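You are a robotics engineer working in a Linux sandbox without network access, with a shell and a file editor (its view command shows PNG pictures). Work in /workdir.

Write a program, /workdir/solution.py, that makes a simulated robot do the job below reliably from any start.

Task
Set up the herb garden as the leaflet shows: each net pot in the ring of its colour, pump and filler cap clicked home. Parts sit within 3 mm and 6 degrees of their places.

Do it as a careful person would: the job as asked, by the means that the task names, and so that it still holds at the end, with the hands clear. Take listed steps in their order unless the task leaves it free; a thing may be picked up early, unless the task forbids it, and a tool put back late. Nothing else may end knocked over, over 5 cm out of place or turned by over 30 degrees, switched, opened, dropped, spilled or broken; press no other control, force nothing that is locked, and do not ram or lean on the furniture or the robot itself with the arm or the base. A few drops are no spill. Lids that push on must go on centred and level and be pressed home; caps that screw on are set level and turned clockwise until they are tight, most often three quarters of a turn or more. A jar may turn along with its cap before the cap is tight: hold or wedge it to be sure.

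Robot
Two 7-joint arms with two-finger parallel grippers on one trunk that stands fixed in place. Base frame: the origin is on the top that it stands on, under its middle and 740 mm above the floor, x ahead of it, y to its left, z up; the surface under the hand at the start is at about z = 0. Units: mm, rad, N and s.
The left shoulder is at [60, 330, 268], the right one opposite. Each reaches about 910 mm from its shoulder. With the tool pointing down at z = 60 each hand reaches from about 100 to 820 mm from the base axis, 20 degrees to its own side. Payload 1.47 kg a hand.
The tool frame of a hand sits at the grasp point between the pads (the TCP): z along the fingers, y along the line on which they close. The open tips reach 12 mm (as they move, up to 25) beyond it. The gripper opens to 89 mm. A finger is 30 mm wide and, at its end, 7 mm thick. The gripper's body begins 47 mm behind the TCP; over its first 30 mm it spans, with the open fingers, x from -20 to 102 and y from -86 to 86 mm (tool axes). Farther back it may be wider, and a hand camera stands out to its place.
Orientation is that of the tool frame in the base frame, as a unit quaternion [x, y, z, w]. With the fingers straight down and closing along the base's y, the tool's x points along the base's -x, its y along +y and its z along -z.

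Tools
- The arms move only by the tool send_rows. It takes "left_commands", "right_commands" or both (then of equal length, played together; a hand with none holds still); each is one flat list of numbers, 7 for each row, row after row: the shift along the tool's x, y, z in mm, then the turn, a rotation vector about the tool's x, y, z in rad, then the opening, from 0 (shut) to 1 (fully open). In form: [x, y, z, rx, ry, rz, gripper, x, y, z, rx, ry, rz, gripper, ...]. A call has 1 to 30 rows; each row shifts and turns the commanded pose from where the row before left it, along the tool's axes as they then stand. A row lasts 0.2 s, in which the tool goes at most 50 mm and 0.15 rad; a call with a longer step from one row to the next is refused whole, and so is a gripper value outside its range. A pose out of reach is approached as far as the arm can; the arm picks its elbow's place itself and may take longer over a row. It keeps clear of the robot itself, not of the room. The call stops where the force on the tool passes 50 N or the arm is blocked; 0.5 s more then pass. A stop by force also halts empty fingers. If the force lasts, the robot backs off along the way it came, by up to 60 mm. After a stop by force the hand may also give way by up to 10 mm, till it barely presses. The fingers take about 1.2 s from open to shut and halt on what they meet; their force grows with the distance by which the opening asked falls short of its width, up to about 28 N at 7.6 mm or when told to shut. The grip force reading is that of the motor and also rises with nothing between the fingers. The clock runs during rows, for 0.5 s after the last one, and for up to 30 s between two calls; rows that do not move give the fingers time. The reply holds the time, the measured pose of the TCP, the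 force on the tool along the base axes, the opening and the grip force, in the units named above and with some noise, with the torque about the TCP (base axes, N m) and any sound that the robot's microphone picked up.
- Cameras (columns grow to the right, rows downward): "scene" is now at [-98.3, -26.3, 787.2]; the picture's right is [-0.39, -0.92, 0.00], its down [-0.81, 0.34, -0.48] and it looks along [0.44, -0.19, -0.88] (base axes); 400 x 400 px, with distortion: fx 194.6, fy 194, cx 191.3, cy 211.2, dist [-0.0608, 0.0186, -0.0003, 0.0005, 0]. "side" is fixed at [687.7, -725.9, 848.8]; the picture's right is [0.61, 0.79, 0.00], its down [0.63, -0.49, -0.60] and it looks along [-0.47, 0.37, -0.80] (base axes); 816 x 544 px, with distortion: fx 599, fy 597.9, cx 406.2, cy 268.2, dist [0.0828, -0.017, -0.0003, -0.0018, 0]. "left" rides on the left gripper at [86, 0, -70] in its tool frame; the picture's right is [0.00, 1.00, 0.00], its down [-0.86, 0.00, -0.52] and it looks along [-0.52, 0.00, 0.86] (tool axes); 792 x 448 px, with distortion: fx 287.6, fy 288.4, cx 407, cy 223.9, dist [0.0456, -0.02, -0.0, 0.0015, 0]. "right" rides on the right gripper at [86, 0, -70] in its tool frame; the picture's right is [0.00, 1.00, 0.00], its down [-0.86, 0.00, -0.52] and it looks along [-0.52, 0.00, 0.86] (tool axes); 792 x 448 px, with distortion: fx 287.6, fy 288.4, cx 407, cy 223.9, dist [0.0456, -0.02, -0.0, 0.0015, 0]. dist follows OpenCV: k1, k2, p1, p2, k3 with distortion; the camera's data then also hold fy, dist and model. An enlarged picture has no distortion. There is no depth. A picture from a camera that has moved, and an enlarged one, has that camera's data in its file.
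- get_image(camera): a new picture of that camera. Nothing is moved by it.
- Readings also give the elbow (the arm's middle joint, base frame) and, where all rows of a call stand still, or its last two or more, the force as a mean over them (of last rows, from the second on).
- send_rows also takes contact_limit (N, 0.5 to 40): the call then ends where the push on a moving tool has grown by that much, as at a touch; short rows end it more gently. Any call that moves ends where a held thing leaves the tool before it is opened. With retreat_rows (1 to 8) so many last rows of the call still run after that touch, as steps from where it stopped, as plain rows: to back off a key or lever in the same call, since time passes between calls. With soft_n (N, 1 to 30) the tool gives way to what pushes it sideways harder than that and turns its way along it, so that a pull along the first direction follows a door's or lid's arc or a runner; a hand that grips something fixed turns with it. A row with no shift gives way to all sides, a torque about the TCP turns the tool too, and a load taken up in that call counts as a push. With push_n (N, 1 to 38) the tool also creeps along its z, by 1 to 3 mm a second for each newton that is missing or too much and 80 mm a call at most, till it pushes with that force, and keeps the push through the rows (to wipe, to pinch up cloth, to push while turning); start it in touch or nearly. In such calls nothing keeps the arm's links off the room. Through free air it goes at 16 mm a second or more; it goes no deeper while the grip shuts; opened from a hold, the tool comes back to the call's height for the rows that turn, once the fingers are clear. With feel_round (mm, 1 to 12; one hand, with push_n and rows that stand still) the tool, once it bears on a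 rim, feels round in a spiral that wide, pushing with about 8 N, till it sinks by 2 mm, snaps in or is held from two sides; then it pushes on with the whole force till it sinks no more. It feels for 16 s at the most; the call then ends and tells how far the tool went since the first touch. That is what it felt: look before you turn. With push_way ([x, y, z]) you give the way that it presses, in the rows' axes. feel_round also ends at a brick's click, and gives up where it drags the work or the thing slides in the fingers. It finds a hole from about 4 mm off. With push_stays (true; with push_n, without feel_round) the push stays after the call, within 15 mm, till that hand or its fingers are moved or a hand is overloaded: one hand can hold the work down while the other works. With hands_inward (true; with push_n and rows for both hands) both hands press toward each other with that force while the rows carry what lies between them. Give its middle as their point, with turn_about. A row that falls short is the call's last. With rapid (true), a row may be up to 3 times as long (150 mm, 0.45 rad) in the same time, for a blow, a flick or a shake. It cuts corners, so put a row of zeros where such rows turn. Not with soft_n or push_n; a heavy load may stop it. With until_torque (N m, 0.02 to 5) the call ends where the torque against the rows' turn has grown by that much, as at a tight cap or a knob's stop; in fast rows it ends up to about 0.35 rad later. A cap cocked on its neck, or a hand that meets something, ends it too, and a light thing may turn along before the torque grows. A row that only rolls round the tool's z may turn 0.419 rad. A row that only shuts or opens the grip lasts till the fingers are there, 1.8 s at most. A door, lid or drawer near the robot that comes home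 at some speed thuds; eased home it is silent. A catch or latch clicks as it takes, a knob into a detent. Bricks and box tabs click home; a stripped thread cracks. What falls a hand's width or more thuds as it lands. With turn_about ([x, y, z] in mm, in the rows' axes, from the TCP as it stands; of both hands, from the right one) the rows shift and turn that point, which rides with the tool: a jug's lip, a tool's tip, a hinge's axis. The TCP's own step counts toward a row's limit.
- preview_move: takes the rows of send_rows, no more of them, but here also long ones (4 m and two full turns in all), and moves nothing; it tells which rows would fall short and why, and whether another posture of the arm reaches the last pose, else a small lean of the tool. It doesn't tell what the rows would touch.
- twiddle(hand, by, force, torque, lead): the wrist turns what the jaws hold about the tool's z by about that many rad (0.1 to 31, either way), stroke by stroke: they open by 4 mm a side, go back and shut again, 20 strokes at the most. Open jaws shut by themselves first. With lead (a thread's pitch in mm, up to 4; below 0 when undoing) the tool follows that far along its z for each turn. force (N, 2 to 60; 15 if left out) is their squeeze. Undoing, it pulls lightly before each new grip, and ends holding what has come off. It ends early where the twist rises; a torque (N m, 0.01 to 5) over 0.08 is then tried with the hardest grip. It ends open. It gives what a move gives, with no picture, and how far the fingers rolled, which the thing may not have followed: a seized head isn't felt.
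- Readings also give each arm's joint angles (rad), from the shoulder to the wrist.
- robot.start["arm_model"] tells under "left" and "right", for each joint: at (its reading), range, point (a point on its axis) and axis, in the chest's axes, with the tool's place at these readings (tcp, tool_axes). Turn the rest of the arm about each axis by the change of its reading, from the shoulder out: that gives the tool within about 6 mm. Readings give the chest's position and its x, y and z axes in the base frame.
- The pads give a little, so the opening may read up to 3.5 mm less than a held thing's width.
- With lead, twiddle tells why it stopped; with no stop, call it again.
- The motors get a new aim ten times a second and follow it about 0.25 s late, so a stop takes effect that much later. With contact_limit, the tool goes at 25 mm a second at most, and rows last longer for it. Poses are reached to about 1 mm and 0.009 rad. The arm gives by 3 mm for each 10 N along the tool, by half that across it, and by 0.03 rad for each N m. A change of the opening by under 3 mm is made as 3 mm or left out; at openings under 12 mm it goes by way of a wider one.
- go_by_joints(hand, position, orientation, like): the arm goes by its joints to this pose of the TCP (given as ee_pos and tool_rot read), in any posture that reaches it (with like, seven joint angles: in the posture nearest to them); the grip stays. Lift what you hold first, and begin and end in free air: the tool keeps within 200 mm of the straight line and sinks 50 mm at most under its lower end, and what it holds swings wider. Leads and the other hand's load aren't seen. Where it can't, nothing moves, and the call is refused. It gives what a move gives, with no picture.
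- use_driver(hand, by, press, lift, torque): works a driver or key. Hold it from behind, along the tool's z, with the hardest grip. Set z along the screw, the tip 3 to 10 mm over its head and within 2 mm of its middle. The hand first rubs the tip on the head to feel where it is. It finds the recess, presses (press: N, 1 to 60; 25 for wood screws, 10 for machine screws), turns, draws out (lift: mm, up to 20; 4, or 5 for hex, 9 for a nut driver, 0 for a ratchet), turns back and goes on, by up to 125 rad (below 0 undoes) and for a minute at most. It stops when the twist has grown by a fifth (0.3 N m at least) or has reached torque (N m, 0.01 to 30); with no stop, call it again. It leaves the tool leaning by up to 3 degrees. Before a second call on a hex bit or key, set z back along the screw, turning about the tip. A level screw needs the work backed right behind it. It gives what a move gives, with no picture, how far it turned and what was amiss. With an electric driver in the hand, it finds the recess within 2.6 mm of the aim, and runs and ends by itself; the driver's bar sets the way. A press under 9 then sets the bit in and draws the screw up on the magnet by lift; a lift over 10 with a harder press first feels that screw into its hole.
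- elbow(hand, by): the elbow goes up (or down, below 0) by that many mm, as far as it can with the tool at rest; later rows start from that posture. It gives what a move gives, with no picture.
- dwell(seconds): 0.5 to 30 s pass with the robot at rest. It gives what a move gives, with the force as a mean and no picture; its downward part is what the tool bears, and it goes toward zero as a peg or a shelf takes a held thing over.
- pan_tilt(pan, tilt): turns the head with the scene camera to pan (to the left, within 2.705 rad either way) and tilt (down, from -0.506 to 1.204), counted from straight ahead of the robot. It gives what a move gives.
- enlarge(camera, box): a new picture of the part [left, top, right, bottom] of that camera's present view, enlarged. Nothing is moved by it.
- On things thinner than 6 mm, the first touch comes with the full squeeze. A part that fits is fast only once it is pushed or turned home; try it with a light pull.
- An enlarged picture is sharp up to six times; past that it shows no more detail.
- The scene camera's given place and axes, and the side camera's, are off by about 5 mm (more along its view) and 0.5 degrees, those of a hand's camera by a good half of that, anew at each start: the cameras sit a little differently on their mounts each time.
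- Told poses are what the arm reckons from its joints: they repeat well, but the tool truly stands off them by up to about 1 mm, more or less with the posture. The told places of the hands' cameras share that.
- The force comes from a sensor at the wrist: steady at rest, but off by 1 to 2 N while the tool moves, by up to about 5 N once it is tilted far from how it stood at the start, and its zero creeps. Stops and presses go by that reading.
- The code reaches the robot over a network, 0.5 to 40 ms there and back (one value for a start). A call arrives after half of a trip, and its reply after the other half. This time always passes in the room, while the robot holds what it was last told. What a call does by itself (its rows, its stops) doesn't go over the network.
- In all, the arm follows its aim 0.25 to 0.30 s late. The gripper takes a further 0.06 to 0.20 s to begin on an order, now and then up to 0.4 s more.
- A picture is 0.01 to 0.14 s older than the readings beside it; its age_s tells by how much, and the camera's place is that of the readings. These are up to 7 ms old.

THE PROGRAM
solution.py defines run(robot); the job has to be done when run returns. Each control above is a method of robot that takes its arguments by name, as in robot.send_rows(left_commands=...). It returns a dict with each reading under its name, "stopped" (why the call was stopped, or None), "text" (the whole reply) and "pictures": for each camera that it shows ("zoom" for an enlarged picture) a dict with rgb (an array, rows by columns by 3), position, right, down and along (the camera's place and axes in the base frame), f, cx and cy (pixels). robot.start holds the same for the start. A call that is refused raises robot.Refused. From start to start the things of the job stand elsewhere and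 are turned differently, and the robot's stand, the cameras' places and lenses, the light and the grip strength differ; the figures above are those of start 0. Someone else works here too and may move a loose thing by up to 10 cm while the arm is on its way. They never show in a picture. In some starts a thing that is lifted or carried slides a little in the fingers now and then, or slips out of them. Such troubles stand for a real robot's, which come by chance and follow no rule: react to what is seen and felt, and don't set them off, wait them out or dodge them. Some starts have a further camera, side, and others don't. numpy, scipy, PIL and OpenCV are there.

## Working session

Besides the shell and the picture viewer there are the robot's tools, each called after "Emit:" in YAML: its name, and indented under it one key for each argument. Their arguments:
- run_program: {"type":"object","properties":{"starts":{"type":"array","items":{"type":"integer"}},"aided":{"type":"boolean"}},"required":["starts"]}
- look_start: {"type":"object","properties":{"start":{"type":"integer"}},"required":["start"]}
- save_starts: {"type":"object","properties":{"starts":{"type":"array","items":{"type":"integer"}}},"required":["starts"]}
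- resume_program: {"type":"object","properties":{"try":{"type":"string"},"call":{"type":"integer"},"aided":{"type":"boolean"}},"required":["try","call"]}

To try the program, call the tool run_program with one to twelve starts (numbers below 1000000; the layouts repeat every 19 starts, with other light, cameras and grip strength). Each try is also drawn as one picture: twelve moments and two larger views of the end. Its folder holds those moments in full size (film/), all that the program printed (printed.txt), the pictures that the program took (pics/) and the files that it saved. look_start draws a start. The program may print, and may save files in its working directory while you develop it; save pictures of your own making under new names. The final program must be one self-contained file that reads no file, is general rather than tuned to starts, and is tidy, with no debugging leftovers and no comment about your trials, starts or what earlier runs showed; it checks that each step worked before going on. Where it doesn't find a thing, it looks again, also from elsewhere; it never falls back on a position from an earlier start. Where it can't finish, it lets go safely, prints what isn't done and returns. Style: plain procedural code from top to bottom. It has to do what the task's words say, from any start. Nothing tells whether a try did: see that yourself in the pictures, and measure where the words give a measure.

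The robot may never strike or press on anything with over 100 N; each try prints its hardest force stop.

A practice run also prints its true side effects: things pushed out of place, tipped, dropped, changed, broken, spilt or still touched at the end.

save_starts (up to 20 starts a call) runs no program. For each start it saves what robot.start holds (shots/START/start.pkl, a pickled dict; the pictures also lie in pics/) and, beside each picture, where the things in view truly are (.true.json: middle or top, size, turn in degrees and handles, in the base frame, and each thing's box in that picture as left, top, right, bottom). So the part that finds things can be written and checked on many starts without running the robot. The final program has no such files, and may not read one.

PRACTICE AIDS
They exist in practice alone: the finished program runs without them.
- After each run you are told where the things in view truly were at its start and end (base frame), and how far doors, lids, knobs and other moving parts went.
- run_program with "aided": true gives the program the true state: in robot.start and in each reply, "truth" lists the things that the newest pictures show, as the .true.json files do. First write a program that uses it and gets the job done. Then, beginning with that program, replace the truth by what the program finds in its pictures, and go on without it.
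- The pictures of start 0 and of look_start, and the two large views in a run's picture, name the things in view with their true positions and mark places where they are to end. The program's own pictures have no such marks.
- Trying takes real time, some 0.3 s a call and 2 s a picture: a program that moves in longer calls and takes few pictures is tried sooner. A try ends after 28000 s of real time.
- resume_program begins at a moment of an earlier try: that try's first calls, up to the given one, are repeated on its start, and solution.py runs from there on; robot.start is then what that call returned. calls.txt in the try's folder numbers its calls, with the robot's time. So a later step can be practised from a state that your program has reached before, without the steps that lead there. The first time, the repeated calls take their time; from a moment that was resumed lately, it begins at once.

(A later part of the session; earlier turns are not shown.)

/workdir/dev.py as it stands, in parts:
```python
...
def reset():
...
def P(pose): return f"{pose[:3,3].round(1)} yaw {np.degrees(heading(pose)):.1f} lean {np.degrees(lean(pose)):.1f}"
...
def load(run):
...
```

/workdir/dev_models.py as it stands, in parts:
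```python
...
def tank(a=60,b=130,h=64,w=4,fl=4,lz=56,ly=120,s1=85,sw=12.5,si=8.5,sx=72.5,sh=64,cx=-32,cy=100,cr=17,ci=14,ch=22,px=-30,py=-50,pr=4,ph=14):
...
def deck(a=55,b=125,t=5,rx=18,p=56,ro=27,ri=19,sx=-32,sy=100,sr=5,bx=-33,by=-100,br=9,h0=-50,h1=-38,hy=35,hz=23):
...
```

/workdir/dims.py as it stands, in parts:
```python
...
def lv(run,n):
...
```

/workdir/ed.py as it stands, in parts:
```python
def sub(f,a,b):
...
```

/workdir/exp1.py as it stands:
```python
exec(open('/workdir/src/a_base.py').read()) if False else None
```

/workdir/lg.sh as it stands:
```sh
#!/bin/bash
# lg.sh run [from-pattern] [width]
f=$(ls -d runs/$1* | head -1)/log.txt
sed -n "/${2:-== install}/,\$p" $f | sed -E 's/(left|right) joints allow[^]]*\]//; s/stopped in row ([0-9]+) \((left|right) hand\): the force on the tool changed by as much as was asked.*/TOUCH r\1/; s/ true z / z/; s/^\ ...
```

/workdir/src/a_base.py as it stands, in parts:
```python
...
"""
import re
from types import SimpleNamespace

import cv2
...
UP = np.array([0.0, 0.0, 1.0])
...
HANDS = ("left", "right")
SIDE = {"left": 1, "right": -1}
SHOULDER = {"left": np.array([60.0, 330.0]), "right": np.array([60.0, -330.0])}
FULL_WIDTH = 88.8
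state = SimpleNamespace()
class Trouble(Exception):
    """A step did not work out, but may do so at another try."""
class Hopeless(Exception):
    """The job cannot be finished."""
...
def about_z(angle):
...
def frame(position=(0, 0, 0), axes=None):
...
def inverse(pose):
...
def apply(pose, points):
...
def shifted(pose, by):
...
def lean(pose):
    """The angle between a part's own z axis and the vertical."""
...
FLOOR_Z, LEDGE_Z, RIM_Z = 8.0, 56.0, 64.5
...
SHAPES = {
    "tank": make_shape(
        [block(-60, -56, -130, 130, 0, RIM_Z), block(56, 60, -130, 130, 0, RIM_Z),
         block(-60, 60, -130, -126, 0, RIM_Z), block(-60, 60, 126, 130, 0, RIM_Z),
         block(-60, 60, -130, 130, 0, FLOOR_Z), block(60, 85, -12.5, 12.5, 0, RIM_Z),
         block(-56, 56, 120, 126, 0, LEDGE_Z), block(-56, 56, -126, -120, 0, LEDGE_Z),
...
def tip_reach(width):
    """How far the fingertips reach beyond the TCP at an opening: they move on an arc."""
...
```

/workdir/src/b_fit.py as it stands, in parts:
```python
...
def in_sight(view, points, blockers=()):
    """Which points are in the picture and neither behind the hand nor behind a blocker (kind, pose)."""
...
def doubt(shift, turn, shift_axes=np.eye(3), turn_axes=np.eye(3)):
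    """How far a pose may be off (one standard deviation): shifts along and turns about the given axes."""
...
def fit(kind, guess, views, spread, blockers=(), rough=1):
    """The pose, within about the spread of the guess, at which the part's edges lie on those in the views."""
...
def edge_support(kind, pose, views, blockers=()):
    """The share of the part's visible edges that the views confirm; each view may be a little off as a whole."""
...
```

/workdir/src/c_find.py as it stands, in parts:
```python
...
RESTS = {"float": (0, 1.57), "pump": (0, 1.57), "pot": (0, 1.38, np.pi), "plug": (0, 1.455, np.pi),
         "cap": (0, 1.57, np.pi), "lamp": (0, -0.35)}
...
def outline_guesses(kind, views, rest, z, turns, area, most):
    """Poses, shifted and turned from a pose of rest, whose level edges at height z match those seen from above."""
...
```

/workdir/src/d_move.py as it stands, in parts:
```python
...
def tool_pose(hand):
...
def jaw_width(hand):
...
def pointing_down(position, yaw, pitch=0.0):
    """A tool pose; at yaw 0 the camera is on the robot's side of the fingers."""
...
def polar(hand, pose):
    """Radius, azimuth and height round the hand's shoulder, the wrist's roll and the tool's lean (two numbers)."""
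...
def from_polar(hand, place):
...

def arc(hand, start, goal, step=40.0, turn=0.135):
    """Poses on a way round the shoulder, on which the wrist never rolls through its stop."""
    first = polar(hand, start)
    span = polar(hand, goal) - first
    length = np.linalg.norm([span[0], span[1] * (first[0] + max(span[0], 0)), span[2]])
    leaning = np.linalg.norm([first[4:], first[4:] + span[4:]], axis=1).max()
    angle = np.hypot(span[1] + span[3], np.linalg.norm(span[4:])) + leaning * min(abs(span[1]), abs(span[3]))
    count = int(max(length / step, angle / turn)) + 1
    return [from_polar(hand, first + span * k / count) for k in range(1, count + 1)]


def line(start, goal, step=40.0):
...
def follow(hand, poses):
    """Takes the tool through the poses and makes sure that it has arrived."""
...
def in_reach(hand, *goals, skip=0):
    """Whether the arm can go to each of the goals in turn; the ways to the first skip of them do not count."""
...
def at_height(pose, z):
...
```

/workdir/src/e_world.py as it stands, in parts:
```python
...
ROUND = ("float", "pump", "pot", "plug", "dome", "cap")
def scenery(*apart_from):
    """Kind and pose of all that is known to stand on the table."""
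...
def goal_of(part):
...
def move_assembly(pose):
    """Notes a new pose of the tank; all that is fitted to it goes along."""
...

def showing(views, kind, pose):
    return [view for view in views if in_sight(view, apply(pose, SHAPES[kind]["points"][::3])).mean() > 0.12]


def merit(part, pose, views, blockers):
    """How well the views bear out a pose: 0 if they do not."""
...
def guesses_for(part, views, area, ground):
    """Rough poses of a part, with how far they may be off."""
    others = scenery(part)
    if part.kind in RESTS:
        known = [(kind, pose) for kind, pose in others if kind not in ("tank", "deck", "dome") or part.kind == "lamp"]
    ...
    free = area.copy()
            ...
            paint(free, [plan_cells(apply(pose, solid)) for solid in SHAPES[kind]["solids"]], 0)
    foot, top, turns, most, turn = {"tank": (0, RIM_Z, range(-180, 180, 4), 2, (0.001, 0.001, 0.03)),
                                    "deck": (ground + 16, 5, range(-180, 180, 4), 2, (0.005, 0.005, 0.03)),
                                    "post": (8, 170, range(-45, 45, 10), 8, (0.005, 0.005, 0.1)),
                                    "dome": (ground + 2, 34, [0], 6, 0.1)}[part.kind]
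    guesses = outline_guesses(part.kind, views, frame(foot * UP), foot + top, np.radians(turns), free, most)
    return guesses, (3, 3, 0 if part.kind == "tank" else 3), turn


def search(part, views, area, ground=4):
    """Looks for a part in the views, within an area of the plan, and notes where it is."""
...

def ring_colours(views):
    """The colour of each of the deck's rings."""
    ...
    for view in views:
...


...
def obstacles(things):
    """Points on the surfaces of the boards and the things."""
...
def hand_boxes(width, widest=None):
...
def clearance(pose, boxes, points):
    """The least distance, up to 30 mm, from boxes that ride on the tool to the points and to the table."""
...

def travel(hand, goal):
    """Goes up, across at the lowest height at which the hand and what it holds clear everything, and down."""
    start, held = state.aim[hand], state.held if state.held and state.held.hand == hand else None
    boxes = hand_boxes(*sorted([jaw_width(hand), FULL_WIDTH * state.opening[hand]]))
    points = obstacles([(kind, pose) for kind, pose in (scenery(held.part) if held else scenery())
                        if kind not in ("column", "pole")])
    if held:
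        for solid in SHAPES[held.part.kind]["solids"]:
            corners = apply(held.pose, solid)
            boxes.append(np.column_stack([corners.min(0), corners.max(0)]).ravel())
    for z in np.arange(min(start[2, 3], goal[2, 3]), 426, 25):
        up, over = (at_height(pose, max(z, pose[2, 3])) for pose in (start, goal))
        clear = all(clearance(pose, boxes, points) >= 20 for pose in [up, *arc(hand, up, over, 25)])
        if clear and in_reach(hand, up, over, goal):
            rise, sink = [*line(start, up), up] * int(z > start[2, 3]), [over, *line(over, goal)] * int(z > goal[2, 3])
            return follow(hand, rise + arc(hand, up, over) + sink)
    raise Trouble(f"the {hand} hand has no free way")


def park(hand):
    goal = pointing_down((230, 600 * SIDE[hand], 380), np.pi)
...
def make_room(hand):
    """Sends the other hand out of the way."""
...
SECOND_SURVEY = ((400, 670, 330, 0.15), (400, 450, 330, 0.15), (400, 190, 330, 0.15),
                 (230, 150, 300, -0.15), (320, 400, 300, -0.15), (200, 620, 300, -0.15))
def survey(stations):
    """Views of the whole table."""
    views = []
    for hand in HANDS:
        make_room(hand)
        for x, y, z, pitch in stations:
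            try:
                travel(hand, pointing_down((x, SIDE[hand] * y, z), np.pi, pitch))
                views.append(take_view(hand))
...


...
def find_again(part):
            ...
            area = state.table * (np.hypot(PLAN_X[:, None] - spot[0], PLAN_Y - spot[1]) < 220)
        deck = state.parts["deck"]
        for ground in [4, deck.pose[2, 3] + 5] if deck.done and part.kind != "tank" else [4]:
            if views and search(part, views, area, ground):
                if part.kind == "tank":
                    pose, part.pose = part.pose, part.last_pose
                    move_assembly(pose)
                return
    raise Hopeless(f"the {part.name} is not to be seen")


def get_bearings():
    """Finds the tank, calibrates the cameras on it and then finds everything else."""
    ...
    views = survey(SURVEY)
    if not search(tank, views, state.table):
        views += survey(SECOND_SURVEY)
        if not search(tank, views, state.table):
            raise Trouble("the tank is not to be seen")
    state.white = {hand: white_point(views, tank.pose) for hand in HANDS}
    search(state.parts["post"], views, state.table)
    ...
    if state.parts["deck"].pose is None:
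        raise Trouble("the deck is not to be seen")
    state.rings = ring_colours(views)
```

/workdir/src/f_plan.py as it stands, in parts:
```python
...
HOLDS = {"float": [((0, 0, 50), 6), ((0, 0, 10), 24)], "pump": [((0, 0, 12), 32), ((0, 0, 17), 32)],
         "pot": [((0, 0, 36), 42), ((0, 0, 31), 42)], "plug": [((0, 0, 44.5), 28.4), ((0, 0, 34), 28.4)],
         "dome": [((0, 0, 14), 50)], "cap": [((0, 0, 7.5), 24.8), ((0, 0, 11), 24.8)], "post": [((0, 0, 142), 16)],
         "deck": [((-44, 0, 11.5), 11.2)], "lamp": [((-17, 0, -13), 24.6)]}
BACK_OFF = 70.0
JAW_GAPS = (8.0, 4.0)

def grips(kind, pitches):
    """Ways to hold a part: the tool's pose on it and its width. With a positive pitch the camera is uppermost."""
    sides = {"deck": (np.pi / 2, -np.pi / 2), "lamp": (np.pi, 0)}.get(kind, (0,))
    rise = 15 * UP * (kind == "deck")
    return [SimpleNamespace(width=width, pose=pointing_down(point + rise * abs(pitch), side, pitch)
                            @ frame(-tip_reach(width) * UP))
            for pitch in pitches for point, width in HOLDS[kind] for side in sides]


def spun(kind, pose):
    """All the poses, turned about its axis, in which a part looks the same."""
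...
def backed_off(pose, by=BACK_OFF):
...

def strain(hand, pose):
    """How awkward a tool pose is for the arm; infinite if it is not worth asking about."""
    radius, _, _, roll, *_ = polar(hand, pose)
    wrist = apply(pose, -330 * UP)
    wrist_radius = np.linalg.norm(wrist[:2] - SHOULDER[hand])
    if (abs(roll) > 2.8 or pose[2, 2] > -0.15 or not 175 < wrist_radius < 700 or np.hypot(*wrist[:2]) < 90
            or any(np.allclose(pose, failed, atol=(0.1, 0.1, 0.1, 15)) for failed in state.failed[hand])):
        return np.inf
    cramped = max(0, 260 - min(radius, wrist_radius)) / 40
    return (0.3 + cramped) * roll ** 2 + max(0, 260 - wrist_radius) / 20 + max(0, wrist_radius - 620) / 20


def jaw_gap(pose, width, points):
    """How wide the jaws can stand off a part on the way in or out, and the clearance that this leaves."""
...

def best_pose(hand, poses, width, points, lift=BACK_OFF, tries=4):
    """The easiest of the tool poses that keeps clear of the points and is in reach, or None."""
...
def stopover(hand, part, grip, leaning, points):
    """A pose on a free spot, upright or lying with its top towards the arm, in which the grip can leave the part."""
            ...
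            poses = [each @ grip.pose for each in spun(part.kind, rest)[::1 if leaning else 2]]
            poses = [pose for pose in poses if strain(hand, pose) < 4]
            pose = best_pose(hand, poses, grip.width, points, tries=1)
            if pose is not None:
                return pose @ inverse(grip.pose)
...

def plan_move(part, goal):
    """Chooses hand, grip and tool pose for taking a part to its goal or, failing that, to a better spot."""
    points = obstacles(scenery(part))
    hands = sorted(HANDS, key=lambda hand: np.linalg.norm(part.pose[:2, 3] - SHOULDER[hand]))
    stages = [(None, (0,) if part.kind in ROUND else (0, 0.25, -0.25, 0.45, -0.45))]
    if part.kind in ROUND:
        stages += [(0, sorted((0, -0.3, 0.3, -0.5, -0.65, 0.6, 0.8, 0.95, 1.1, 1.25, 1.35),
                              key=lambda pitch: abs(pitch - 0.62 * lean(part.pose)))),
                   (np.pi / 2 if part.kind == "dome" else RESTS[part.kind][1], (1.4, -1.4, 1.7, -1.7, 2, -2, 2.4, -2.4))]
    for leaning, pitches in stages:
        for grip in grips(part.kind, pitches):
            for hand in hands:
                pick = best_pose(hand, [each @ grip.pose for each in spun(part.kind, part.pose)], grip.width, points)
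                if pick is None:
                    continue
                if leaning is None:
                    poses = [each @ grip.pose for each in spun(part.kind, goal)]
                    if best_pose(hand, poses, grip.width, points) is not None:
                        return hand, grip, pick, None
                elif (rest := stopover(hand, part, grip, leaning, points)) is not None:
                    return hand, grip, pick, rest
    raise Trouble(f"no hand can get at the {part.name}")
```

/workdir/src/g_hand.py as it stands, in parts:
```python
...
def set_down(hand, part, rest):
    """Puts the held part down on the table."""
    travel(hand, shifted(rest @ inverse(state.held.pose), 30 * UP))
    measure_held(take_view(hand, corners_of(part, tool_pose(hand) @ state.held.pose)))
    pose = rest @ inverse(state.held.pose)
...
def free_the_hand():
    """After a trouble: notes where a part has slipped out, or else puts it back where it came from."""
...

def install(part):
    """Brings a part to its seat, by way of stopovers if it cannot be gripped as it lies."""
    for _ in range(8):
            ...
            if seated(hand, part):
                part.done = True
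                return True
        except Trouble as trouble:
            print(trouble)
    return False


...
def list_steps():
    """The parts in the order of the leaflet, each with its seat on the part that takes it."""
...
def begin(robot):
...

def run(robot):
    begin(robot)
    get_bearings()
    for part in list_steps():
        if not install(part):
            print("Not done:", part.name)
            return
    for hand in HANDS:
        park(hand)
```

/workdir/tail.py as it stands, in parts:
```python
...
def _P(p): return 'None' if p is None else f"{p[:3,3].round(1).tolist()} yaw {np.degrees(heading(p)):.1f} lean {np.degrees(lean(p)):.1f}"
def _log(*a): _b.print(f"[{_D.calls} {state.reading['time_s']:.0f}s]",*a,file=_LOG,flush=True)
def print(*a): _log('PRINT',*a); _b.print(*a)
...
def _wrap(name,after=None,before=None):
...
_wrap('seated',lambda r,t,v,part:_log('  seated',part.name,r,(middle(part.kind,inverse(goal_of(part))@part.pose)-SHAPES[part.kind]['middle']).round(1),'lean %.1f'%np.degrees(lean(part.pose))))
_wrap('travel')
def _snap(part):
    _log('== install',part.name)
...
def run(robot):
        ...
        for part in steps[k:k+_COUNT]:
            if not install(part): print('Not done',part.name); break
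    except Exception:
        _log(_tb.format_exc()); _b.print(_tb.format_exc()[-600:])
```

Emit:
run_program:
  starts: [0,1,3,5]
  aided: true

```text
start 0: the program ran to its end; ended at 75 s after 82 calls; force stops 0; side effects: none; picture: runs/016_start0/film.png
truly, at the start (base frame, mm): red level float middle [463.0, -563.0, 43.0], turned -177.0 degrees; planting deck middle [234.0, 115.0, 32.0], turned -91.0 degrees; green net pot middle [240.0, -528.0, 30.0], turned -90.0 degrees; seed plug middle [395.0, -376.0, 35.0], turned -90.0 degrees; clear dome middle [320.0, -376.0, 26.0], turned -90.0 degrees; purple net pot middle [203.0, -300.0, 22.0], turned -4.0 degrees; seed plug middle [395.0, -452.0, 35.0], turned -90.0 degrees; clear dome middle [320.0, -452.0, 26.0], turned -90.0 degrees; yellow net pot middle [84.0, -568.0, 22.0], turned -175.0 degrees; seed plug middle [395.0, -528.0, 35.0], turned -90.0 degrees; clear dome middle [320.0, -528.0, 26.0], turned -90.0 degrees; orange net pot middle [151.0, -450.0, 22.0], turned 162.0 degrees; seed plug middle [427.0, -616.0, 35.0], turned 32.0 degrees; clear dome middle [320.0, -604.0, 26.0], turned -90.0 degrees; lamp post middle [427.0, 11.0, 93.0], turned -91.0 degrees; grow lamp middle [372.0, 112.0, 28.0], turned -91.0 degrees
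truly, at the end (base frame, mm): red level float middle [463.0, -563.0, 43.0], turned -177.0 degrees; planting deck middle [234.0, 115.0, 32.0], turned -91.0 degrees; green net pot middle [240.0, -528.0, 30.0], turned -90.0 degrees; seed plug middle [395.0, -376.0, 35.0], turned -90.0 degrees; clear dome middle [320.0, -376.0, 26.0], turned -90.0 degrees; purple net pot middle [203.0, -300.0, 22.0], turned -4.0 degrees; seed plug middle [395.0, -452.0, 35.0], turned -90.0 degrees; clear dome middle [320.0, -452.0, 26.0], turned -90.0 degrees; yellow net pot middle [84.0, -568.0, 22.0], turned -175.0 degrees; seed plug middle [395.0, -528.0, 35.0], turned -90.0 degrees; clear dome middle [320.0, -528.0, 26.0], turned -90.0 degrees; orange net pot middle [151.0, -450.0, 22.0], turned 162.0 degrees; seed plug middle [427.0, -616.0, 35.0], turned 32.0 degrees; clear dome middle [320.0, -604.0, 26.0], turned -90.0 degrees; lamp post middle [427.0, 11.0, 93.0], turned -91.0 degrees; grow lamp middle [372.0, 112.0, 28.0], turned -91.0 degrees
Traceback (most recent call last):
  File "solution.py", line 1556, in run
    if not _RESUME: return _run(robot)
                           ~~~~^^^^^^^
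  File "solution.py", line 1476, in run
    get_bearings()
    ~~~~~~~~~~~~^^
  File "solution.py", line 1030, in get_bearings
    raise Trouble("the tank is not to be seen")
<run_path>.Trouble: the tank is not to be seen

start 1: the program ran to its end; ended at 3 s after 4 calls; force stops 0; side effects: none; picture: runs/016_start1/film.png
truly, at the start (base frame, mm): red level float middle [442.0, -137.0, 43.0], turned 35.0 degrees; planting deck middle [236.0, 464.0, 32.0], turned -99.0 degrees; green net pot middle [258.0, -246.0, 30.0], turned 89.0 degrees; seed plug middle [395.0, -76.0, 35.0], turned -90.0 degrees; clear dome middle [320.0, -76.0, 26.0], turned -90.0 degrees; purple net pot middle [244.0, -94.0, 30.0], turned 11.0 degrees; seed plug middle [395.0, -152.0, 35.0], turned -90.0 degrees; clear dome middle [320.0, -152.0, 26.0], turned -90.0 degrees; yellow net pot middle [240.0, -304.0, 30.0], turned -90.0 degrees; seed plug middle [460.0, -278.0, 35.0], turned 149.0 degrees; clear dome middle [320.0, -228.0, 26.0], turned -90.0 degrees; orange net pot middle [181.0, 3.0, 22.0], turned 146.0 degrees; seed plug middle [473.0, -381.0, 13.0], turned 179.0 degrees; clear dome middle [350.0, -305.0, 26.0], turned -5.0 degrees; lamp post middle [413.0, 337.0, 93.0], turned -99.0 degrees; grow lamp middle [440.0, 483.0, 19.0], turned 17.0 degrees
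truly, at the end (base frame, mm): red level float middle [442.0, -137.0, 43.0], turned 35.0 degrees; planting deck middle [236.0, 464.0, 32.0], turned -99.0 degrees; green net pot middle [258.0, -246.0, 30.0], turned 89.0 degrees; seed plug middle [395.0, -76.0, 35.0], turned -90.0 degrees; clear dome middle [320.0, -76.0, 26.0], turned -90.0 degrees; purple net pot middle [244.0, -94.0, 30.0], turned 11.0 degrees; seed plug middle [395.0, -152.0, 35.0], turned -90.0 degrees; clear dome middle [320.0, -152.0, 26.0], turned -90.0 degrees; yellow net pot middle [240.0, -304.0, 30.0], turned -90.0 degrees; seed plug middle [460.0, -278.0, 35.0], turned 149.0 degrees; clear dome middle [320.0, -228.0, 26.0], turned -90.0 degrees; orange net pot middle [181.0, 3.0, 22.0], turned 146.0 degrees; seed plug middle [473.0, -381.0, 13.0], turned 179.0 degrees; clear dome middle [350.0, -305.0, 26.0], turned -5.0 degrees; lamp post middle [413.0, 337.0, 93.0], turned -99.0 degrees; grow lamp middle [440.0, 483.0, 19.0], turned 17.0 degrees
~~~^^
  File "solution.py", line 1026, in get_bearings
    views = survey(SURVEY)
  File "solution.py", line 956, in survey
    make_room(hand)
    ~~~~~~~~~^^^^^^
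  File "solution.py", line 941, in make_room
    park(HANDS[1 - HANDS.index(hand)])
    ~~~~^^^^^^^^^^^^^^^^^^^^^^^^^^^^^^
  File "solution.py", line 936, in park
    travel(hand, goal)
    ~~~~~~^^^^^^^^^^^^
  File "solution.py", line 1511, in g
    try: r=f(*a,**k)
           ~^^^^^^^^
  File "solution.py", line 930, in travel
    raise Trouble(f"the {hand} hand has no free way")
<run_path>.Trouble: the right hand has no free way

start 3: the program ran to its end; ended at 281 s after 292 calls; force stops 0; side effects: herb pump is still touched; picture: runs/016_start3/film.png
truly, at the start (base frame, mm): red level float middle [385.0, -71.0, 43.0], turned -100.0 degrees; planting deck middle [201.0, 459.0, 32.0], turned -82.0 degrees; green net pot middle [190.0, -178.0, 30.0], turned -90.0 degrees; seed plug middle [353.0, 3.0, 35.0], turned 53.0 degrees; clear dome middle [246.0, -20.0, 26.0], turned -157.0 degrees; purple net pot middle [159.0, 112.0, 22.0], turned 3.0 degrees; seed plug middle [322.0, -128.0, 35.0], turned -90.0 degrees; clear dome middle [270.0, -102.0, 26.0], turned -90.0 degrees; yellow net pot middle [23.0, -235.0, 22.0], turned -37.0 degrees; seed plug middle [345.0, -178.0, 35.0], turned -90.0 degrees; clear dome middle [270.0, -178.0, 26.0], turned -90.0 degrees; orange net pot middle [75.0, -76.0, 22.0], turned 100.0 degrees; seed plug middle [257.0, -276.0, 35.0], turned 45.0 degrees; clear dome middle [423.0, -261.0, 26.0], turned 174.0 degrees; lamp post middle [407.0, 386.0, 93.0], turned -82.0 degrees; grow lamp middle [380.0, 553.0, 19.0], turned 38.0 degrees
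truly, at the end (base frame, mm): red level float middle [225.0, 269.0, 43.0], turned -135.0 degrees; planting deck middle [201.0, 459.0, 32.0], turned -82.0 degrees; green net pot middle [190.0, -178.0, 30.0], turned -90.0 degrees; seed plug middle [353.0, 3.0, 35.0], turned 53.0 degrees; clear dome middle [246.0, -20.0, 26.0], turned -157.0 degrees; purple net pot middle [159.0, 112.0, 22.0], turned 3.0 degrees; seed plug middle [322.0, -128.0, 35.0], turned -90.0 degrees; clear dome middle [270.0, -102.0, 26.0], turned -90.0 degrees; yellow net pot middle [23.0, -235.0, 22.0], turned -37.0 degrees; seed plug middle [345.0, -178.0, 35.0], turned -90.0 degrees; clear dome middle [270.0, -178.0, 26.0], turned -90.0 degrees; orange net pot middle [75.0, -76.0, 22.0], turned 100.0 degrees; seed plug middle [257.0, -276.0, 35.0], turned 45.0 degrees; clear dome middle [423.0, -261.0, 26.0], turned 174.0 degrees; lamp post middle [407.0, 386.0, 93.0], turned -82.0 degrees; grow lamp middle [380.0, 553.0, 19.0], turned 38.0 degrees
the right hand has no free way
the right hand has no free way
the right hand has no free way
the right hand has no free way
the right hand has no free way
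the right hand has no free way
the right hand has no free way
the right hand has no free way
Not done: pump

start 5: the program ran to its end; ended at 175 s after 170 calls; force stops 0; side effects: none; picture: runs/016_start5/film.png
truly, at the start (base frame, mm): red level float middle [400.0, -115.0, 43.0], turned 58.0 degrees; planting deck middle [217.0, 454.0, 32.0], turned -88.0 degrees; green net pot middle [190.0, -178.0, 30.0], turned -90.0 degrees; seed plug middle [345.0, -26.0, 35.0], turned -90.0 degrees; clear dome middle [270.0, -26.0, 26.0], turned -90.0 degrees; purple net pot middle [155.0, 61.0, 17.0], turned 29.0 degrees; seed plug middle [357.0, -77.0, 35.0], turned 93.0 degrees; clear dome middle [270.0, -102.0, 26.0], turned -90.0 degrees; yellow net pot middle [70.0, -216.0, 22.0], turned 134.0 degrees; seed plug middle [330.0, -156.0, 35.0], turned -143.0 degrees; clear dome middle [270.0, -178.0, 26.0], turned -90.0 degrees; orange net pot middle [174.0, -56.0, 30.0], turned 48.0 degrees; seed plug middle [415.0, -240.0, 35.0], turned 65.0 degrees; clear dome middle [218.0, -263.0, 26.0], turned -64.0 degrees; lamp post middle [415.0, 361.0, 93.0], turned -88.0 degrees; grow lamp middle [355.0, 459.0, 28.0], turned -88.0 degrees
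truly, at the end (base frame, mm): red level float middle [224.0, 269.0, 43.0], turned 14.0 degrees; planting deck middle [217.0, 454.0, 32.0], turned -88.0 degrees; green net pot middle [190.0, -178.0, 30.0], turned -90.0 degrees; seed plug middle [345.0, -26.0, 35.0], turned -90.0 degrees; clear dome middle [270.0, -26.0, 26.0], turned -90.0 degrees; purple net pot middle [155.0, 61.0, 17.0], turned 29.0 degrees; seed plug middle [357.0, -77.0, 35.0], turned 93.0 degrees; clear dome middle [270.0, -102.0, 26.0], turned -90.0 degrees; yellow net pot middle [70.0, -216.0, 22.0], turned 134.0 degrees; seed plug middle [330.0, -156.0, 35.0], turned -143.0 degrees; clear dome middle [270.0, -178.0, 26.0], turned -90.0 degrees; orange net pot middle [174.0, -56.0, 30.0], turned 48.0 degrees; seed plug middle [415.0, -240.0, 35.0], turned 65.0 degrees; clear dome middle [218.0, -263.0, 26.0], turned -64.0 degrees; lamp post middle [415.0, 361.0, 93.0], turned -88.0 degrees; grow lamp middle [355.0, 459.0, 28.0], turned -88.0 degrees
no hand can get at the deck
no hand can get at the deck
no hand can get at the deck
no hand can get at the deck
no hand can get at the deck
no hand can get at the deck
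no hand can get at the deck
no hand can get at the deck
Not done: deck
```

```bash
cd /workdir; python sm.py 016
```

```text
016_start0 75s: 
     File "solution.py", line 1556, in run
       if not _RESUME: return _run(robot)
                              ~~~~^^^^^^^
     File "solution.py", line 1476, in run
       get_bearings()
       ~~~~~~~~~~~~^^
     File "solution.py", line 1030, in get_bearings
       raise Trouble("the tank is not to be seen")
   <run_path>.Trouble: the tank is not to be seen
016_start1 3s: 
     File "solution.py", line 1556, in run
       if not _RESUME: return _run(robot)
                              ~~~~^^^^^^^
     File "solution.py", line 1476, in run
       get_bearings()
       ~~~~~~~~~~~~^^
     File "solution.py", line 1026, in get_bearings
       views = survey(SURVEY)
     File "solution.py", line 956, in survey
       make_room(hand)
       ~~~~~~~~~^^^^^^
     File "solution.py", line 941, in make_room
       park(HANDS[1 - HANDS.index(hand)])
       ~~~~^^^^^^^^^^^^^^^^^^^^^^^^^^^^^^
     File "solution.py", line 936, in park
       travel(hand, goal)
       ~~~~~~^^^^^^^^^^^^
     File "solution.py", line 1511, in g
       try: r=f(*a,**k)
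              ~^^^^^^^^
     File "solution.py", line 930, in travel
       raise Trouble(f"the {hand} hand has no free way")
   <run_path>.Trouble: the right hand has no free way
016_start3 280s:  float pump+s<130:the right hand has no free way>+s<153:the right hand has no free way>+s<176:the right hand has no free way>+s<199:the right hand has no free way>+s<222:the right hand has no free way>+s<245:the right hand has no free way>+s<269:the right hand has no free way>+s<292:the right hand has no free way><292:Not done: pump>
016_start5 175s:  float pump* deck<142:no hand can get at the deck><146:no hand can get at the deck><150:no hand can get at the deck><154:no hand can get at the deck><158:no hand can get at the deck><162:no hand can get at the deck><166:no hand can get at the deck><170:no hand can get at the deck><170:Not done: deck>
```

```bash
cd /workdir && ./lg.sh 016_start0 "." 220 | head -14; echo; ./lg.sh 016_start1 "." 260 | head -4; echo; ./lg.sh 016_start3 "install pump" 260 | head -12; echo;  ./lg.sh 016_start5 "install deck" 260 | head -6; grep -h "search tank\|calibrate" runs/016_start[35]/log.txt; python - <<'E'
import pickle
for i in range(19):
    s=pickle.load(open(f'/workdir/shots/{i}/start.pkl','rb')); print(i,[round(x) for x in s['left_ee_pos']],[round(x) for x in s['right_ee_pos']],[round(x,1) for x in s['left_tool_rot']],[round(x,1) for x in s['right_tool_rot']])
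E
```

```text
42 search tank None 3.7s
82 search tank None 4.4s
82 Traceback (most recent call last):
  File "solution.py", line 1556, in run
    if not _RESUME: return _run(robot)
                           ~~~~^^^^^^^
  File "solution.py", line 1476, in run
    get_bearings()
    ~~~~~~~~~~~~^^
  File "solution.py", line 1030, in get_bearings
    raise Trouble("the tank is not to be seen")
<run_path>.Trouble: the tank is not to be seen


3 preview fall short: row 5, 6, 7, 8 (row 5: joint 1, 7 at its end (1 is at the shoulder); short by 14.0 mm and 0.14 rad; another posture of
4 preview fall short: row 5, 6, 7, 8 (row 5: joint 1, 7 at its end (1 is at the shoulder); short by 19.0 mm and 0.157 rad; another posture o
4 !! travel the right hand has no free way
4 Traceback (most recent call last):

114 == install pump
117 plan pump [442.7, -67.1, 24.1] yaw 101.8 lean 90.3 -> right w 32 pitch 0.95 polar [453.96, 0.54, 43.46, -1.88, 0.6, -0.19] rest [540.0, -130.0, 0.0] yaw 180.0 lean 0.0 1.2s
120 v32 pump e0.83 m1.82 [442.9, -67.8, 24.9] yaw 101.7 lean 90.2 
123 jaws 22.0 -> 31.9 24.8
125 preview fall short: row 9, 10, 11, 12 (row 9: the arm is stretched; short by 15.0 mm and 0.524 rad; no clear posture reaches the last pose
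126 preview fall short: row 8, 9, 10, 11, 12 (row 8: the arm is stretched; short by 4.0 mm and 0.14 rad; no clear posture reaches the last pos
127 preview fall short: row 8, 9, 10, 11, 12 (row 8: joint 3 at its end (1 is at the shoulder); short by 9.0 mm and 0.279 rad; no clear postur
128 preview fall short: row 8, 9, 10, 11, 12 (row 8: joint 3 at its end (1 is at the shoulder); short by 13.0 mm and 0.454 rad; no clear postu
129 preview fall short: row 7, 8, 9, 10, 11, 12, 13 (row 7: the arm is stretched; short by 4.0 mm and 0.14 rad; no clear posture reaches the l
130 preview fall short: row 8, 9, 10, 11, 12, 13, 14 (row 8: joint 3 at its end (1 is at the shoulder); short by 10.0 mm and 0.332 rad; no cle
130 !! travel the right hand has no free way
130 PRINT the right hand has no free way

135 == install deck
142 !! plan_move no hand can get at the deck
142 PRINT no hand can get at the deck
146 !! plan_move no hand can get at the deck
146 PRINT no hand can get at the deck
150 !! plan_move no hand can get at the deck
[42 41s]  search tank [255.9, 170.3, 0.0] yaw 0.1 lean 0.0 3.5s
[66 69s]  calibrate right 10 [-0.7  1.1 -3.4] [1.2 0.3 0.5] [256.9, 169.7, -0.0] yaw 0.0 lean 0.0
[93 101s]  calibrate left 14 [ 2.5 -0.1  1.6] [ 2.9 -2.6 -3.1] [256.9, 169.6, 0.0] yaw 0.0 lean 0.0
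[42 38s]  search tank [258.3, 169.7, 0.0] yaw -0.5 lean 0.0 3.6s
[66 65s]  calibrate right 10 [-0.8  1.4 -0.9] [-0.5 -0.3 -0.9] [255.5, 169.8, 0.0] yaw 0.0 lean 0.0
[93 96s]  calibrate left 14 [-1.8  3.9 -2.6] [-1.3  4.8 -5.4] [256.0, 169.9, 0.0] yaw 0.0 lean 0.0
0 [319, -27, 366] [69, -731, 277] [0.0, 1.0, 0.0, 0.0] [-0.0, 1.0, -0.0, -0.0]
1 [389, 46, 313] [423, -326, 274] [0.0, 1.0, 0.0, 0.0] [0.0, 1.0, -0.0, 0.0]
2 [463, 21, 331] [349, -304, 358] [-0.0, 1.0, 0.0, 0.0] [-0.0, 1.0, 0.0, 0.0]
3 [497, 5, 325] [497, -438, 321] [-0.0, 1.0, 0.0, 0.0] [0.0, 1.0, 0.0, -0.0]
4 [390, -37, 318] [186, -710, 364] [-0.0, 1.0, -0.0, -0.0] [0.0, 1.0, 0.0, 0.0]
5 [380, 93, 323] [381, -262, 350] [0.0, 1.0, 0.0, 0.0] [-0.0, 1.0, 0.0, 0.0]
6 [388, -55, 307] [394, -530, 358] [-0.0, 1.0, 0.0, 0.0] [0.0, 1.0, 0.0, 0.0]
7 [389, -42, 320] [68, -730, 312] [0.0, 1.0, 0.0, 0.0] [0.0, 1.0, 0.0, 0.0]
8 [390, -38, 330] [68, -731, 316] [0.0, 1.0, 0.0, 0.0] [0.0, 1.0, -0.0, 0.0]
9 [318, -37, 365] [69, -730, 257] [0.0, 1.0, 0.0, 0.0] [0.0, 1.0, 0.0, 0.0]
10 [390, 40, 285] [349, -304, 334] [0.0, 1.0, 0.0, 0.0] [0.0, 1.0, 0.0, 0.0]
11 [511, 14, 297] [444, -477, 331] [-0.0, 1.0, 0.0, 0.0] [-0.0, 1.0, 0.0, 0.0]
12 [387, -63, 302] [550, -331, 303] [0.0, 1.0, 0.0, 0.0] [0.0, 1.0, -0.0, 0.0]
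13 [389, -41, 308] [69, -730, 366] [0.0, 1.0, 0.0, 0.0] [0.0, 1.0, -0.0, 0.0]
14 [462, 27, 289] [489, -426, 276] [0.0, 1.0, 0.0, 0.0] [0.0, 1.0, 0.0, 0.0]
15 [462, -30, 268] [390, -498, 344] [0.0, 1.0, 0.0, 0.0] [0.0, 1.0, 0.0, 0.0]
16 [528, 2, 261] [358, -396, 330] [-0.0, 1.0, -0.0, 0.0] [0.0, 1.0, -0.0, 0.0]
17 [456, 74, 256] [405, -284, 365] [-0.0, 1.0, 0.0, 0.0] [-0.0, 1.0, 0.0, -0.0]
18 [388, -58, 311] [391, -438, 336] [-0.0, 1.0, -0.0, 0.0] [0.0, 1.0, 0.0, 0.0]
```

```bash
cd /workdir && cat >> dims.py <<'E'
def snap(run,n=None):
    run=glob.glob('/workdir/runs/'+run+'*')[0]
    f=sorted(glob.glob(run+'/s[0-9]*.pkl'))[-1] if n is None else f'{run}/s{n:04d}.pkl'
    S=pickle.load(open(f,'rb')); vars(state).update(S); return S['_name']
E
python - <<'E'
exec(open('dims.py').read())
name=snap('016_start5'); part=state.parts[name]; pts=obstacles(scenery(part))
print(P(state.parts['tank'].pose),[ (p.name,P(p.pose)) for p in state.parts.values() if p.done])
for g in grips('deck',(0,.25,-.25)):
    for w,p in (('pick',part.pose),('goal',goal_of(part))):
        pose=p@g.pose; print(w,polar('left',pose).round(2),round(strain('left',pose),1),jaw_gap(pose,g.width,pts),end=' | ')
    print()
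pose=goal_of(part)@grips('deck',(0,))[0].pose
for k,p in scenery(part): 
    r=jaw_gap(pose,11.2,apply(p,SHAPES[k]['skin']))[1]
    if r<10: print(k,r,P(p))
reset()
V=[lv('016_start0',n)[0] for n in range(1,13)]
state.parts={}; state.fixtures=[]
G=outline_guesses("tank",V,frame(),RIM_Z,np.radians(np.arange(-180,180,4)),1,2)
for g in G:
    vs=showing(V,'tank',g); p=fit('tank',g,vs,doubt((3,3,0),(.001,.001,.03)),rough=2)
    print(P(p),len(vs),round(edge_support('tank',p,vs),2),[round(edge_support('tank',fit('tank',p,[v],doubt((4,4,5),(.002,.002,.012)),rough=2),[v]),2) for v in vs])
E
```

```text
[255.2 168.4  -0.8] yaw -0.1 lean 0.0 [('float', '[222.2 268.1   7.2] yaw -0.1 lean 0.3'), ('pump', '[223.  118.8   7.5] yaw -0.1 lean 0.4')]
pick [165.62   0.83  55.67  -2.37   0.     0.  ] inf (8.0, np.float64(23.267532086901248)) | goal [221.31  -0.82  91.03  -0.75   0.     0.  ] 2.7 (8.0, np.float64(2.8948084977076363)) | 
pick [165.62   0.83  55.67   0.78   0.     0.  ] inf (8.0, np.float64(23.267532086901248)) | goal [221.31  -0.82  91.03   2.39   0.     0.  ] 9.2 (8.0, np.float64(2.8948084977076363)) | 
pick [169.96   0.85  58.66  -2.39  -0.17   0.18] 15.8 (8.0, np.float64(23.412505424029614)) | goal [216.97  -0.8   94.02  -0.77  -0.17  -0.18] inf (8.0, np.float64(2.9376995288290404)) | 
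pick [161.38   0.8   58.66   0.8    0.18  -0.17] inf (4.0, 0) | goal [225.73  -0.84  94.02   2.41   0.17   0.19] 6.7 (8.0, np.float64(2.937699528829022)) | 
pick [161.38   0.8   58.66  -2.34   0.18  -0.17] inf (4.0, 0) | goal [225.73  -0.84  94.02  -0.74   0.17   0.19] 0.6 (8.0, np.float64(2.9376995288290155)) | 
pick [169.96   0.85  58.66   0.75  -0.17   0.18] 2.6 (8.0, np.float64(23.41250542402959)) | goal [216.97  -0.8   94.02   2.37  -0.17  -0.18] inf (8.0, np.float64(2.9376995288290266)) | 
tank 2.8948084977076363 [255.2 168.4  -0.8] yaw -0.1 lean 0.0
[ 308.  -179.8    0. ] yaw -0.4 lean 0.0 8 0.39 [np.float64(0.66), np.float64(0.67), np.float64(0.68), np.float64(0.92), np.float64(0.72), np.float64(0.69), np.float64(0.8), np.float64(0.58)]
[ 307.8 -197.1    0. ] yaw -0.5 lean 0.0 8 0.27 [np.float64(0.38), np.float64(0.42), np.float64(0.68), np.float64(0.57), np.float64(0.42), np.float64(0.36), np.float64(0.8), np.float64(0.54)]
```

```bash
cd /workdir && cat >> ed.py <<'E'
def repl(f,name,new):
    """replace top-level def name with new text"""
    import re
    f='/workdir/'+f; s=open(f).read(); a=s.index('def '+name+'(')
    m=re.search(r'\n\n\n(?=\S)',s[a:]); b=a+m.start()+1 if m else len(s)
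    open(f,'w').write(s[:a]+new.lstrip('\n')+s[b:])
E
python - <<'E'
from ed import sub,repl
repl('src/f_plan.py','strain','''
def strain(hand, pose):
    """How awkward a tool pose is for the arm; infinite if it is not worth asking about."""
    radius, _, _, roll, _, inward = polar(hand, pose)
    wrist = apply(pose, -250 * UP)
    wrist_radius = np.linalg.norm(wrist[:2] - SHOULDER[hand])
    if (abs(roll) > 2.8 or pose[2, 2] > -0.15 or not 162 < wrist_radius < 700 or np.hypot(*wrist[:2]) < 90
            or any(np.allclose(pose, failed, atol=(0.1, 0.1, 0.1, 15)) for failed in state.failed[hand])):
        return np.inf
    cramped = max(0, 230 - min(radius, wrist_radius)) / 50
    return ((0.3 + cramped) * roll ** 2 + max(0, 220 - wrist_radius) / 15 + max(0, wrist_radius - 600) / 15
            + 5 * max(0, -inward - 0.3))
''')
repl('src/f_plan.py','best_pose','''
def rated(hand, poses, width, points):
    """Those of the tool poses that keep clear of the points, each with its cost, the cheapest first."""
    result = []
    for pose in poses:
        cost = strain(hand, pose)
        if cost < np.inf:
            gap, room = jaw_gap(pose, width, points[np.linalg.norm(points - pose[:3, 3], axis=1) < 380])
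            if room > 1.2:
                result.append((cost + 12 / room + 2 * (gap < JAW_GAPS[0]), pose))
    return sorted(result, key=lambda each: each[0])


def first_in_reach(hand, choices):
    """The first of a few rated poses to which the hand can come and from which it can lift, or None."""
    for _, pose in choices[:4]:
        make_room(hand)
        if in_reach(hand, backed_off(pose), pose, shifted(pose, BACK_OFF * UP), skip=1):
            return pose
    return None


def best_pose(hand, poses, width, points):
    return first_in_reach(hand, rated(hand, poses, width, points))
''')
sub('src/f_plan.py','''            pose = best_pose(hand, poses, grip.width, points, tries=1)
''','''            pose = first_in_reach(hand, rated(hand, poses, grip.width, points)[:1])
''')
sub('src/f_plan.py','if strain(hand, pose) < 4]','if strain(hand, pose) < 2.5]')
repl('src/f_plan.py','plan_move','''
def plan_move(part, goal):
    """Chooses hand, grip and tool pose for taking a part to its goal or, failing that, to a better spot."""
    points = obstacles(scenery(part))
    stages = [(None, (0,) if part.kind in ROUND else (0, 0.25, -0.25, 0.45, -0.45))]
    if part.kind in ROUND:
        lying = np.pi / 2 if part.kind == "dome" else RESTS[part.kind][1]
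        stages += [(0, (0, -0.3, 0.3, -0.5, -0.65) if lean(part.pose) < 0.6 else (0.8, 0.95, 1.1, 1.25)),
                   (0, (0.5, 0.65, 1.35)), (lying, (1.4, -1.4, 1.7, -1.7, 2, -2, 2.4, -2.4))]
    for leaning, pitches in stages:
        options = []
        for grip, hand in product(grips(part.kind, pitches), HANDS):
            picks, places = (rated(hand, [each @ grip.pose for each in spun(part.kind, pose)], grip.width, points)
                             if wanted else [(0, None)] for pose, wanted in ((part.pose, True), (goal, leaning is None)))
            if picks and places:
                cost = picks[0][0] + places[0][0] + grip.cost + 1.5 * (state.aim[hand][2, 3] > 370)
                options.append((cost, hand, grip, picks, places))
        for _, hand, grip, picks, places in sorted(options, key=lambda option: option[0]):
            pick = first_in_reach(hand, picks)
            if pick is not None and leaning is None and first_in_reach(hand, places) is not None:
                return hand, grip, pick, None
            if pick is not None and leaning is not None:
                rest = stopover(hand, part, grip, leaning, points)
                if rest is not None:
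                    return hand, grip, pick, rest
    raise Hopeless(f"no hand can get at the {part.name}")
''')
repl('src/f_plan.py','grips','''
def grips(kind, pitches):
    """Ways to hold a part: the tool's pose on it and its width. With a positive pitch the camera is uppermost."""
    sides = {"deck": (np.pi / 2, -np.pi / 2), "lamp": (np.pi, 0)}.get(kind, (0,))
    rise = 15 * UP * (kind == "deck")
    return [SimpleNamespace(width=width, cost=4 * abs(pitch - pitches[0]) + 2 * rank,
                            pose=backed_off(pointing_down(point + rise * abs(pitch), side, pitch), tip_reach(width)))
            for pitch in pitches for rank, (point, width) in enumerate(HOLDS[kind]) for side in sides]
''')
sub('src/a_base.py','import re\n','import re\nfrom itertools import product\n')
repl('src/e_world.py','travel','''
def travel(hand, goal):
    """Goes up, across at the lowest height at which the hand and what it holds clear everything, and down."""
    start, held = state.aim[hand], state.held if state.held and state.held.hand == hand else None
    boxes = hand_boxes(*sorted([jaw_width(hand), FULL_WIDTH * state.opening[hand]]))
    points = obstacles([(kind, pose) for kind, pose in (scenery(held.part) if held else scenery())
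                        if kind not in ("column", "pole")])
    if held:
        for solid in SHAPES[held.part.kind]["solids"]:
            corners = apply(held.pose, solid)
            boxes.append(np.column_stack([corners.min(0), corners.max(0)]).ravel())
    for z, by_upright in product(np.arange(min(start[2, 3], goal[2, 3]), 426, 25), (False, True)):
        up, over = (at_height(pose, max(z, pose[2, 3])) for pose in (start, goal))
        stations = [up, upright(hand, up), upright(hand, over), over] if by_upright else [up, over]
        across = [pose for a, b in zip(stations, stations[1:]) for pose in arc(hand, a, b)]
        if all(clearance(pose, boxes, points) >= 20 for pose in [up, *across]) and in_reach(hand, *stations, goal):
            rise, sink = [*line(start, up), up] * int(z > start[2, 3]), [over, *line(over, goal)] * int(z > goal[2, 3])
            return follow(hand, rise + across + sink)
    raise Trouble(f"the {hand} hand has no free way")
''')
sub('src/d_move.py','''def arc(hand''','''def upright(hand, pose):
    """The nearest pose in easy reach with the fingers straight down."""
    radius, azimuth, z, roll, *_ = polar(hand, pose)
    return from_polar(hand, (np.clip(radius, 260, 600), azimuth, z, roll, 0, 0))


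def arc(hand''')
repl('src/e_world.py','showing','''
def showing(views, kind, pose):
    least = 0.3 if len(views) > 1 else 0.12
    return [view for view in views if in_sight(view, apply(pose, SHAPES[kind]["points"][::3])).mean() > least]
''')
sub('src/e_world.py','''    foot, top, turns, most, turn = {"tank": (0, RIM_Z, range(-180, 180, 4), 2, (0.001, 0.001, 0.03)),
                                    "deck":''','''    foot, top, turns, most, turn = {"deck":''')
sub('src/e_world.py','''    guesses = outline_guesses(part.kind, views, frame(foot * UP), foot + top, np.radians(turns), free, most)
    return guesses, (3, 3, 0 if part.kind == "tank" else 3), turn
''','''    return outline_guesses(part.kind, views, frame(foot * UP), foot + top, np.radians(turns), free, most), 3, turn
''')
sub('src/e_world.py','''def ring_colours(views):''','''def find_tank(views):
    """The tank's pose, or None. Each view is judged by itself, as the cameras may not yet be calibrated."""
    found = [(0.55, None)]
    for guess in outline_guesses("tank", views, frame(), RIM_Z, np.radians(range(-180, 180, 4)), state.table, 2):
        for pose in (guess, guess @ frame(axes=about_z(np.pi))):
            seeing = showing(views, "tank", pose)
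            pose = fit("tank", pose, seeing, doubt((3, 3, 0), (0, 0, 0.03)), rough=2)
            supports = [edge_support("tank", fit("tank", pose, [view], doubt((3, 3, 4), (0, 0, 0.01))), [view])
                        for view in seeing]
            found.append((sum(supports) / (len(supports) + 0.2), pose))
    return max(found, key=lambda each: each[0])[1]


def ring_colours(views):''')
sub('src/e_world.py','''    if not search(tank, views, state.table):
        views += survey(SECOND_SURVEY)
        if not search(tank, views, state.table):
            raise Trouble("the tank is not to be seen")
''','''    tank.pose = find_tank(views)
    if tank.pose is None:
        views += survey(SECOND_SURVEY)
        tank.pose = find_tank(views)
    if tank.pose is None:
        raise Hopeless("the tank is not to be seen")
''')
sub('src/e_world.py','raise Trouble("the deck is not to be seen")','raise Hopeless("the deck is not to be seen")')
sub('src/e_world.py','''        deck = state.parts["deck"]
        for ground in [4, deck.pose[2, 3] + 5] if deck.done and part.kind != "tank" else [4]:
            if views and search(part, views, area, ground):
                if part.kind == "tank":
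                    pose, part.pose = part.pose, part.last_pose
                    move_assembly(pose)
                return
''','''        if part.kind != "tank":
            grounds = (4, LEDGE_Z + 5) if state.parts["deck"].done else (4,)
            if views and any(search(part, views, area, ground) for ground in grounds):
                return
        elif (pose := find_tank(views)) is not None:
            part.pose = part.last_pose
            return move_assembly(pose)
''')
sub('src/g_hand.py','''    for hand in HANDS:
        follow(hand, line(state.aim[hand], at_height(state.aim[hand], 380)))
''','''    for hand in HANDS:
        unwind = about_z(-0.3 * SIDE[hand] * state.reading[hand + "_joint angles"][-1])
        x, y, _ = state.aim[hand][:3, 3]
        follow(hand, line(state.aim[hand], frame((x, y, 380), unwind @ state.aim[hand][:3, :3])))
''')
repl('src/g_hand.py','run','''
def run(robot):
    begin(robot)
    try:
        get_bearings()
        for part in list_steps():
            install(part)
    except (Trouble, Hopeless) as trouble:
        print(trouble)
    for hand in HANDS:
        try:
            if state.held:
                free_the_hand()
            park(hand)
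        except Trouble as trouble:
            print(trouble)
    undone = [part.name for part in state.parts.values() if not part.done and part.kind != "tank"]
    print("Not done: " + ", ".join(undone) if undone else "The herb garden is set up.")
''')
sub('src/g_hand.py','''                part.done = True
                return True
        except Trouble as trouble:
            print(trouble)
    return False
''','''                part.done = True
                return
        except Trouble as trouble:
            print(trouble)
    raise Hopeless(f"the {part.name} could not be fitted")
''')
sub('src/g_hand.py','''    travel(hand, shifted(rest @ inverse(state.held.pose), 30 * UP))
''','''    state.failed[hand].append(rest @ inverse(state.held.pose))
    travel(hand, shifted(state.failed[hand][-1], 30 * UP))
    state.failed[hand].pop()
''')
sub('tail.py',"            if not install(part): print('Not done',part.name); break\n","            install(part)\n")
sub('tail.py',"_wrap('travel')","_wrap('travel')\n_wrap('find_tank',lambda r,t,v:_log(' search tank',_P(r),f'{t:.1f}s'))")
sub('tail.py',"_tb.format_exc()[-600:]","_tb.format_exc()[-200:]")
E
python - <<'E'
exec(open('/workdir/dims.py').read())
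import pickle
for i in (0,1,2,5,12):
    s=pickle.load(open(f'/workdir/shots/{i}/start.pkl','rb')); state.reading=s
    print(i,[(round(polar(h,tool_pose(h))[3],2),round(SIDE[h]*s[h+'_joint angles'][-1],2)) for h in HANDS])
reset(); state.table=1
for r in ('016_start0','016_start3'):
    V=[lv(r,n)[0] for n in range(1,13)]; t=time.time(); print(P(find_tank(V)),time.time()-t)
E
python build.py
```

```text
0 [(np.float64(-2.2), -2.23), (np.float64(-1.59), -1.59)]
1 [(np.float64(-2.43), -2.43), (np.float64(3.13), -2.73)]
2 [(np.float64(-2.49), -2.48), (np.float64(3.05), 2.4)]
5 [(np.float64(-2.5), -2.46), (np.float64(2.93), 2.43)]
12 [(np.float64(-2.27), -2.25), (np.float64(3.14), 2.64)]
[ 308.1 -180.    -0. ] yaw -0.4 lean 0.0 5.565124988555908
[255.9 170.2   0. ] yaw 0.0 lean 0.0 5.154133558273315
1615 lines
```

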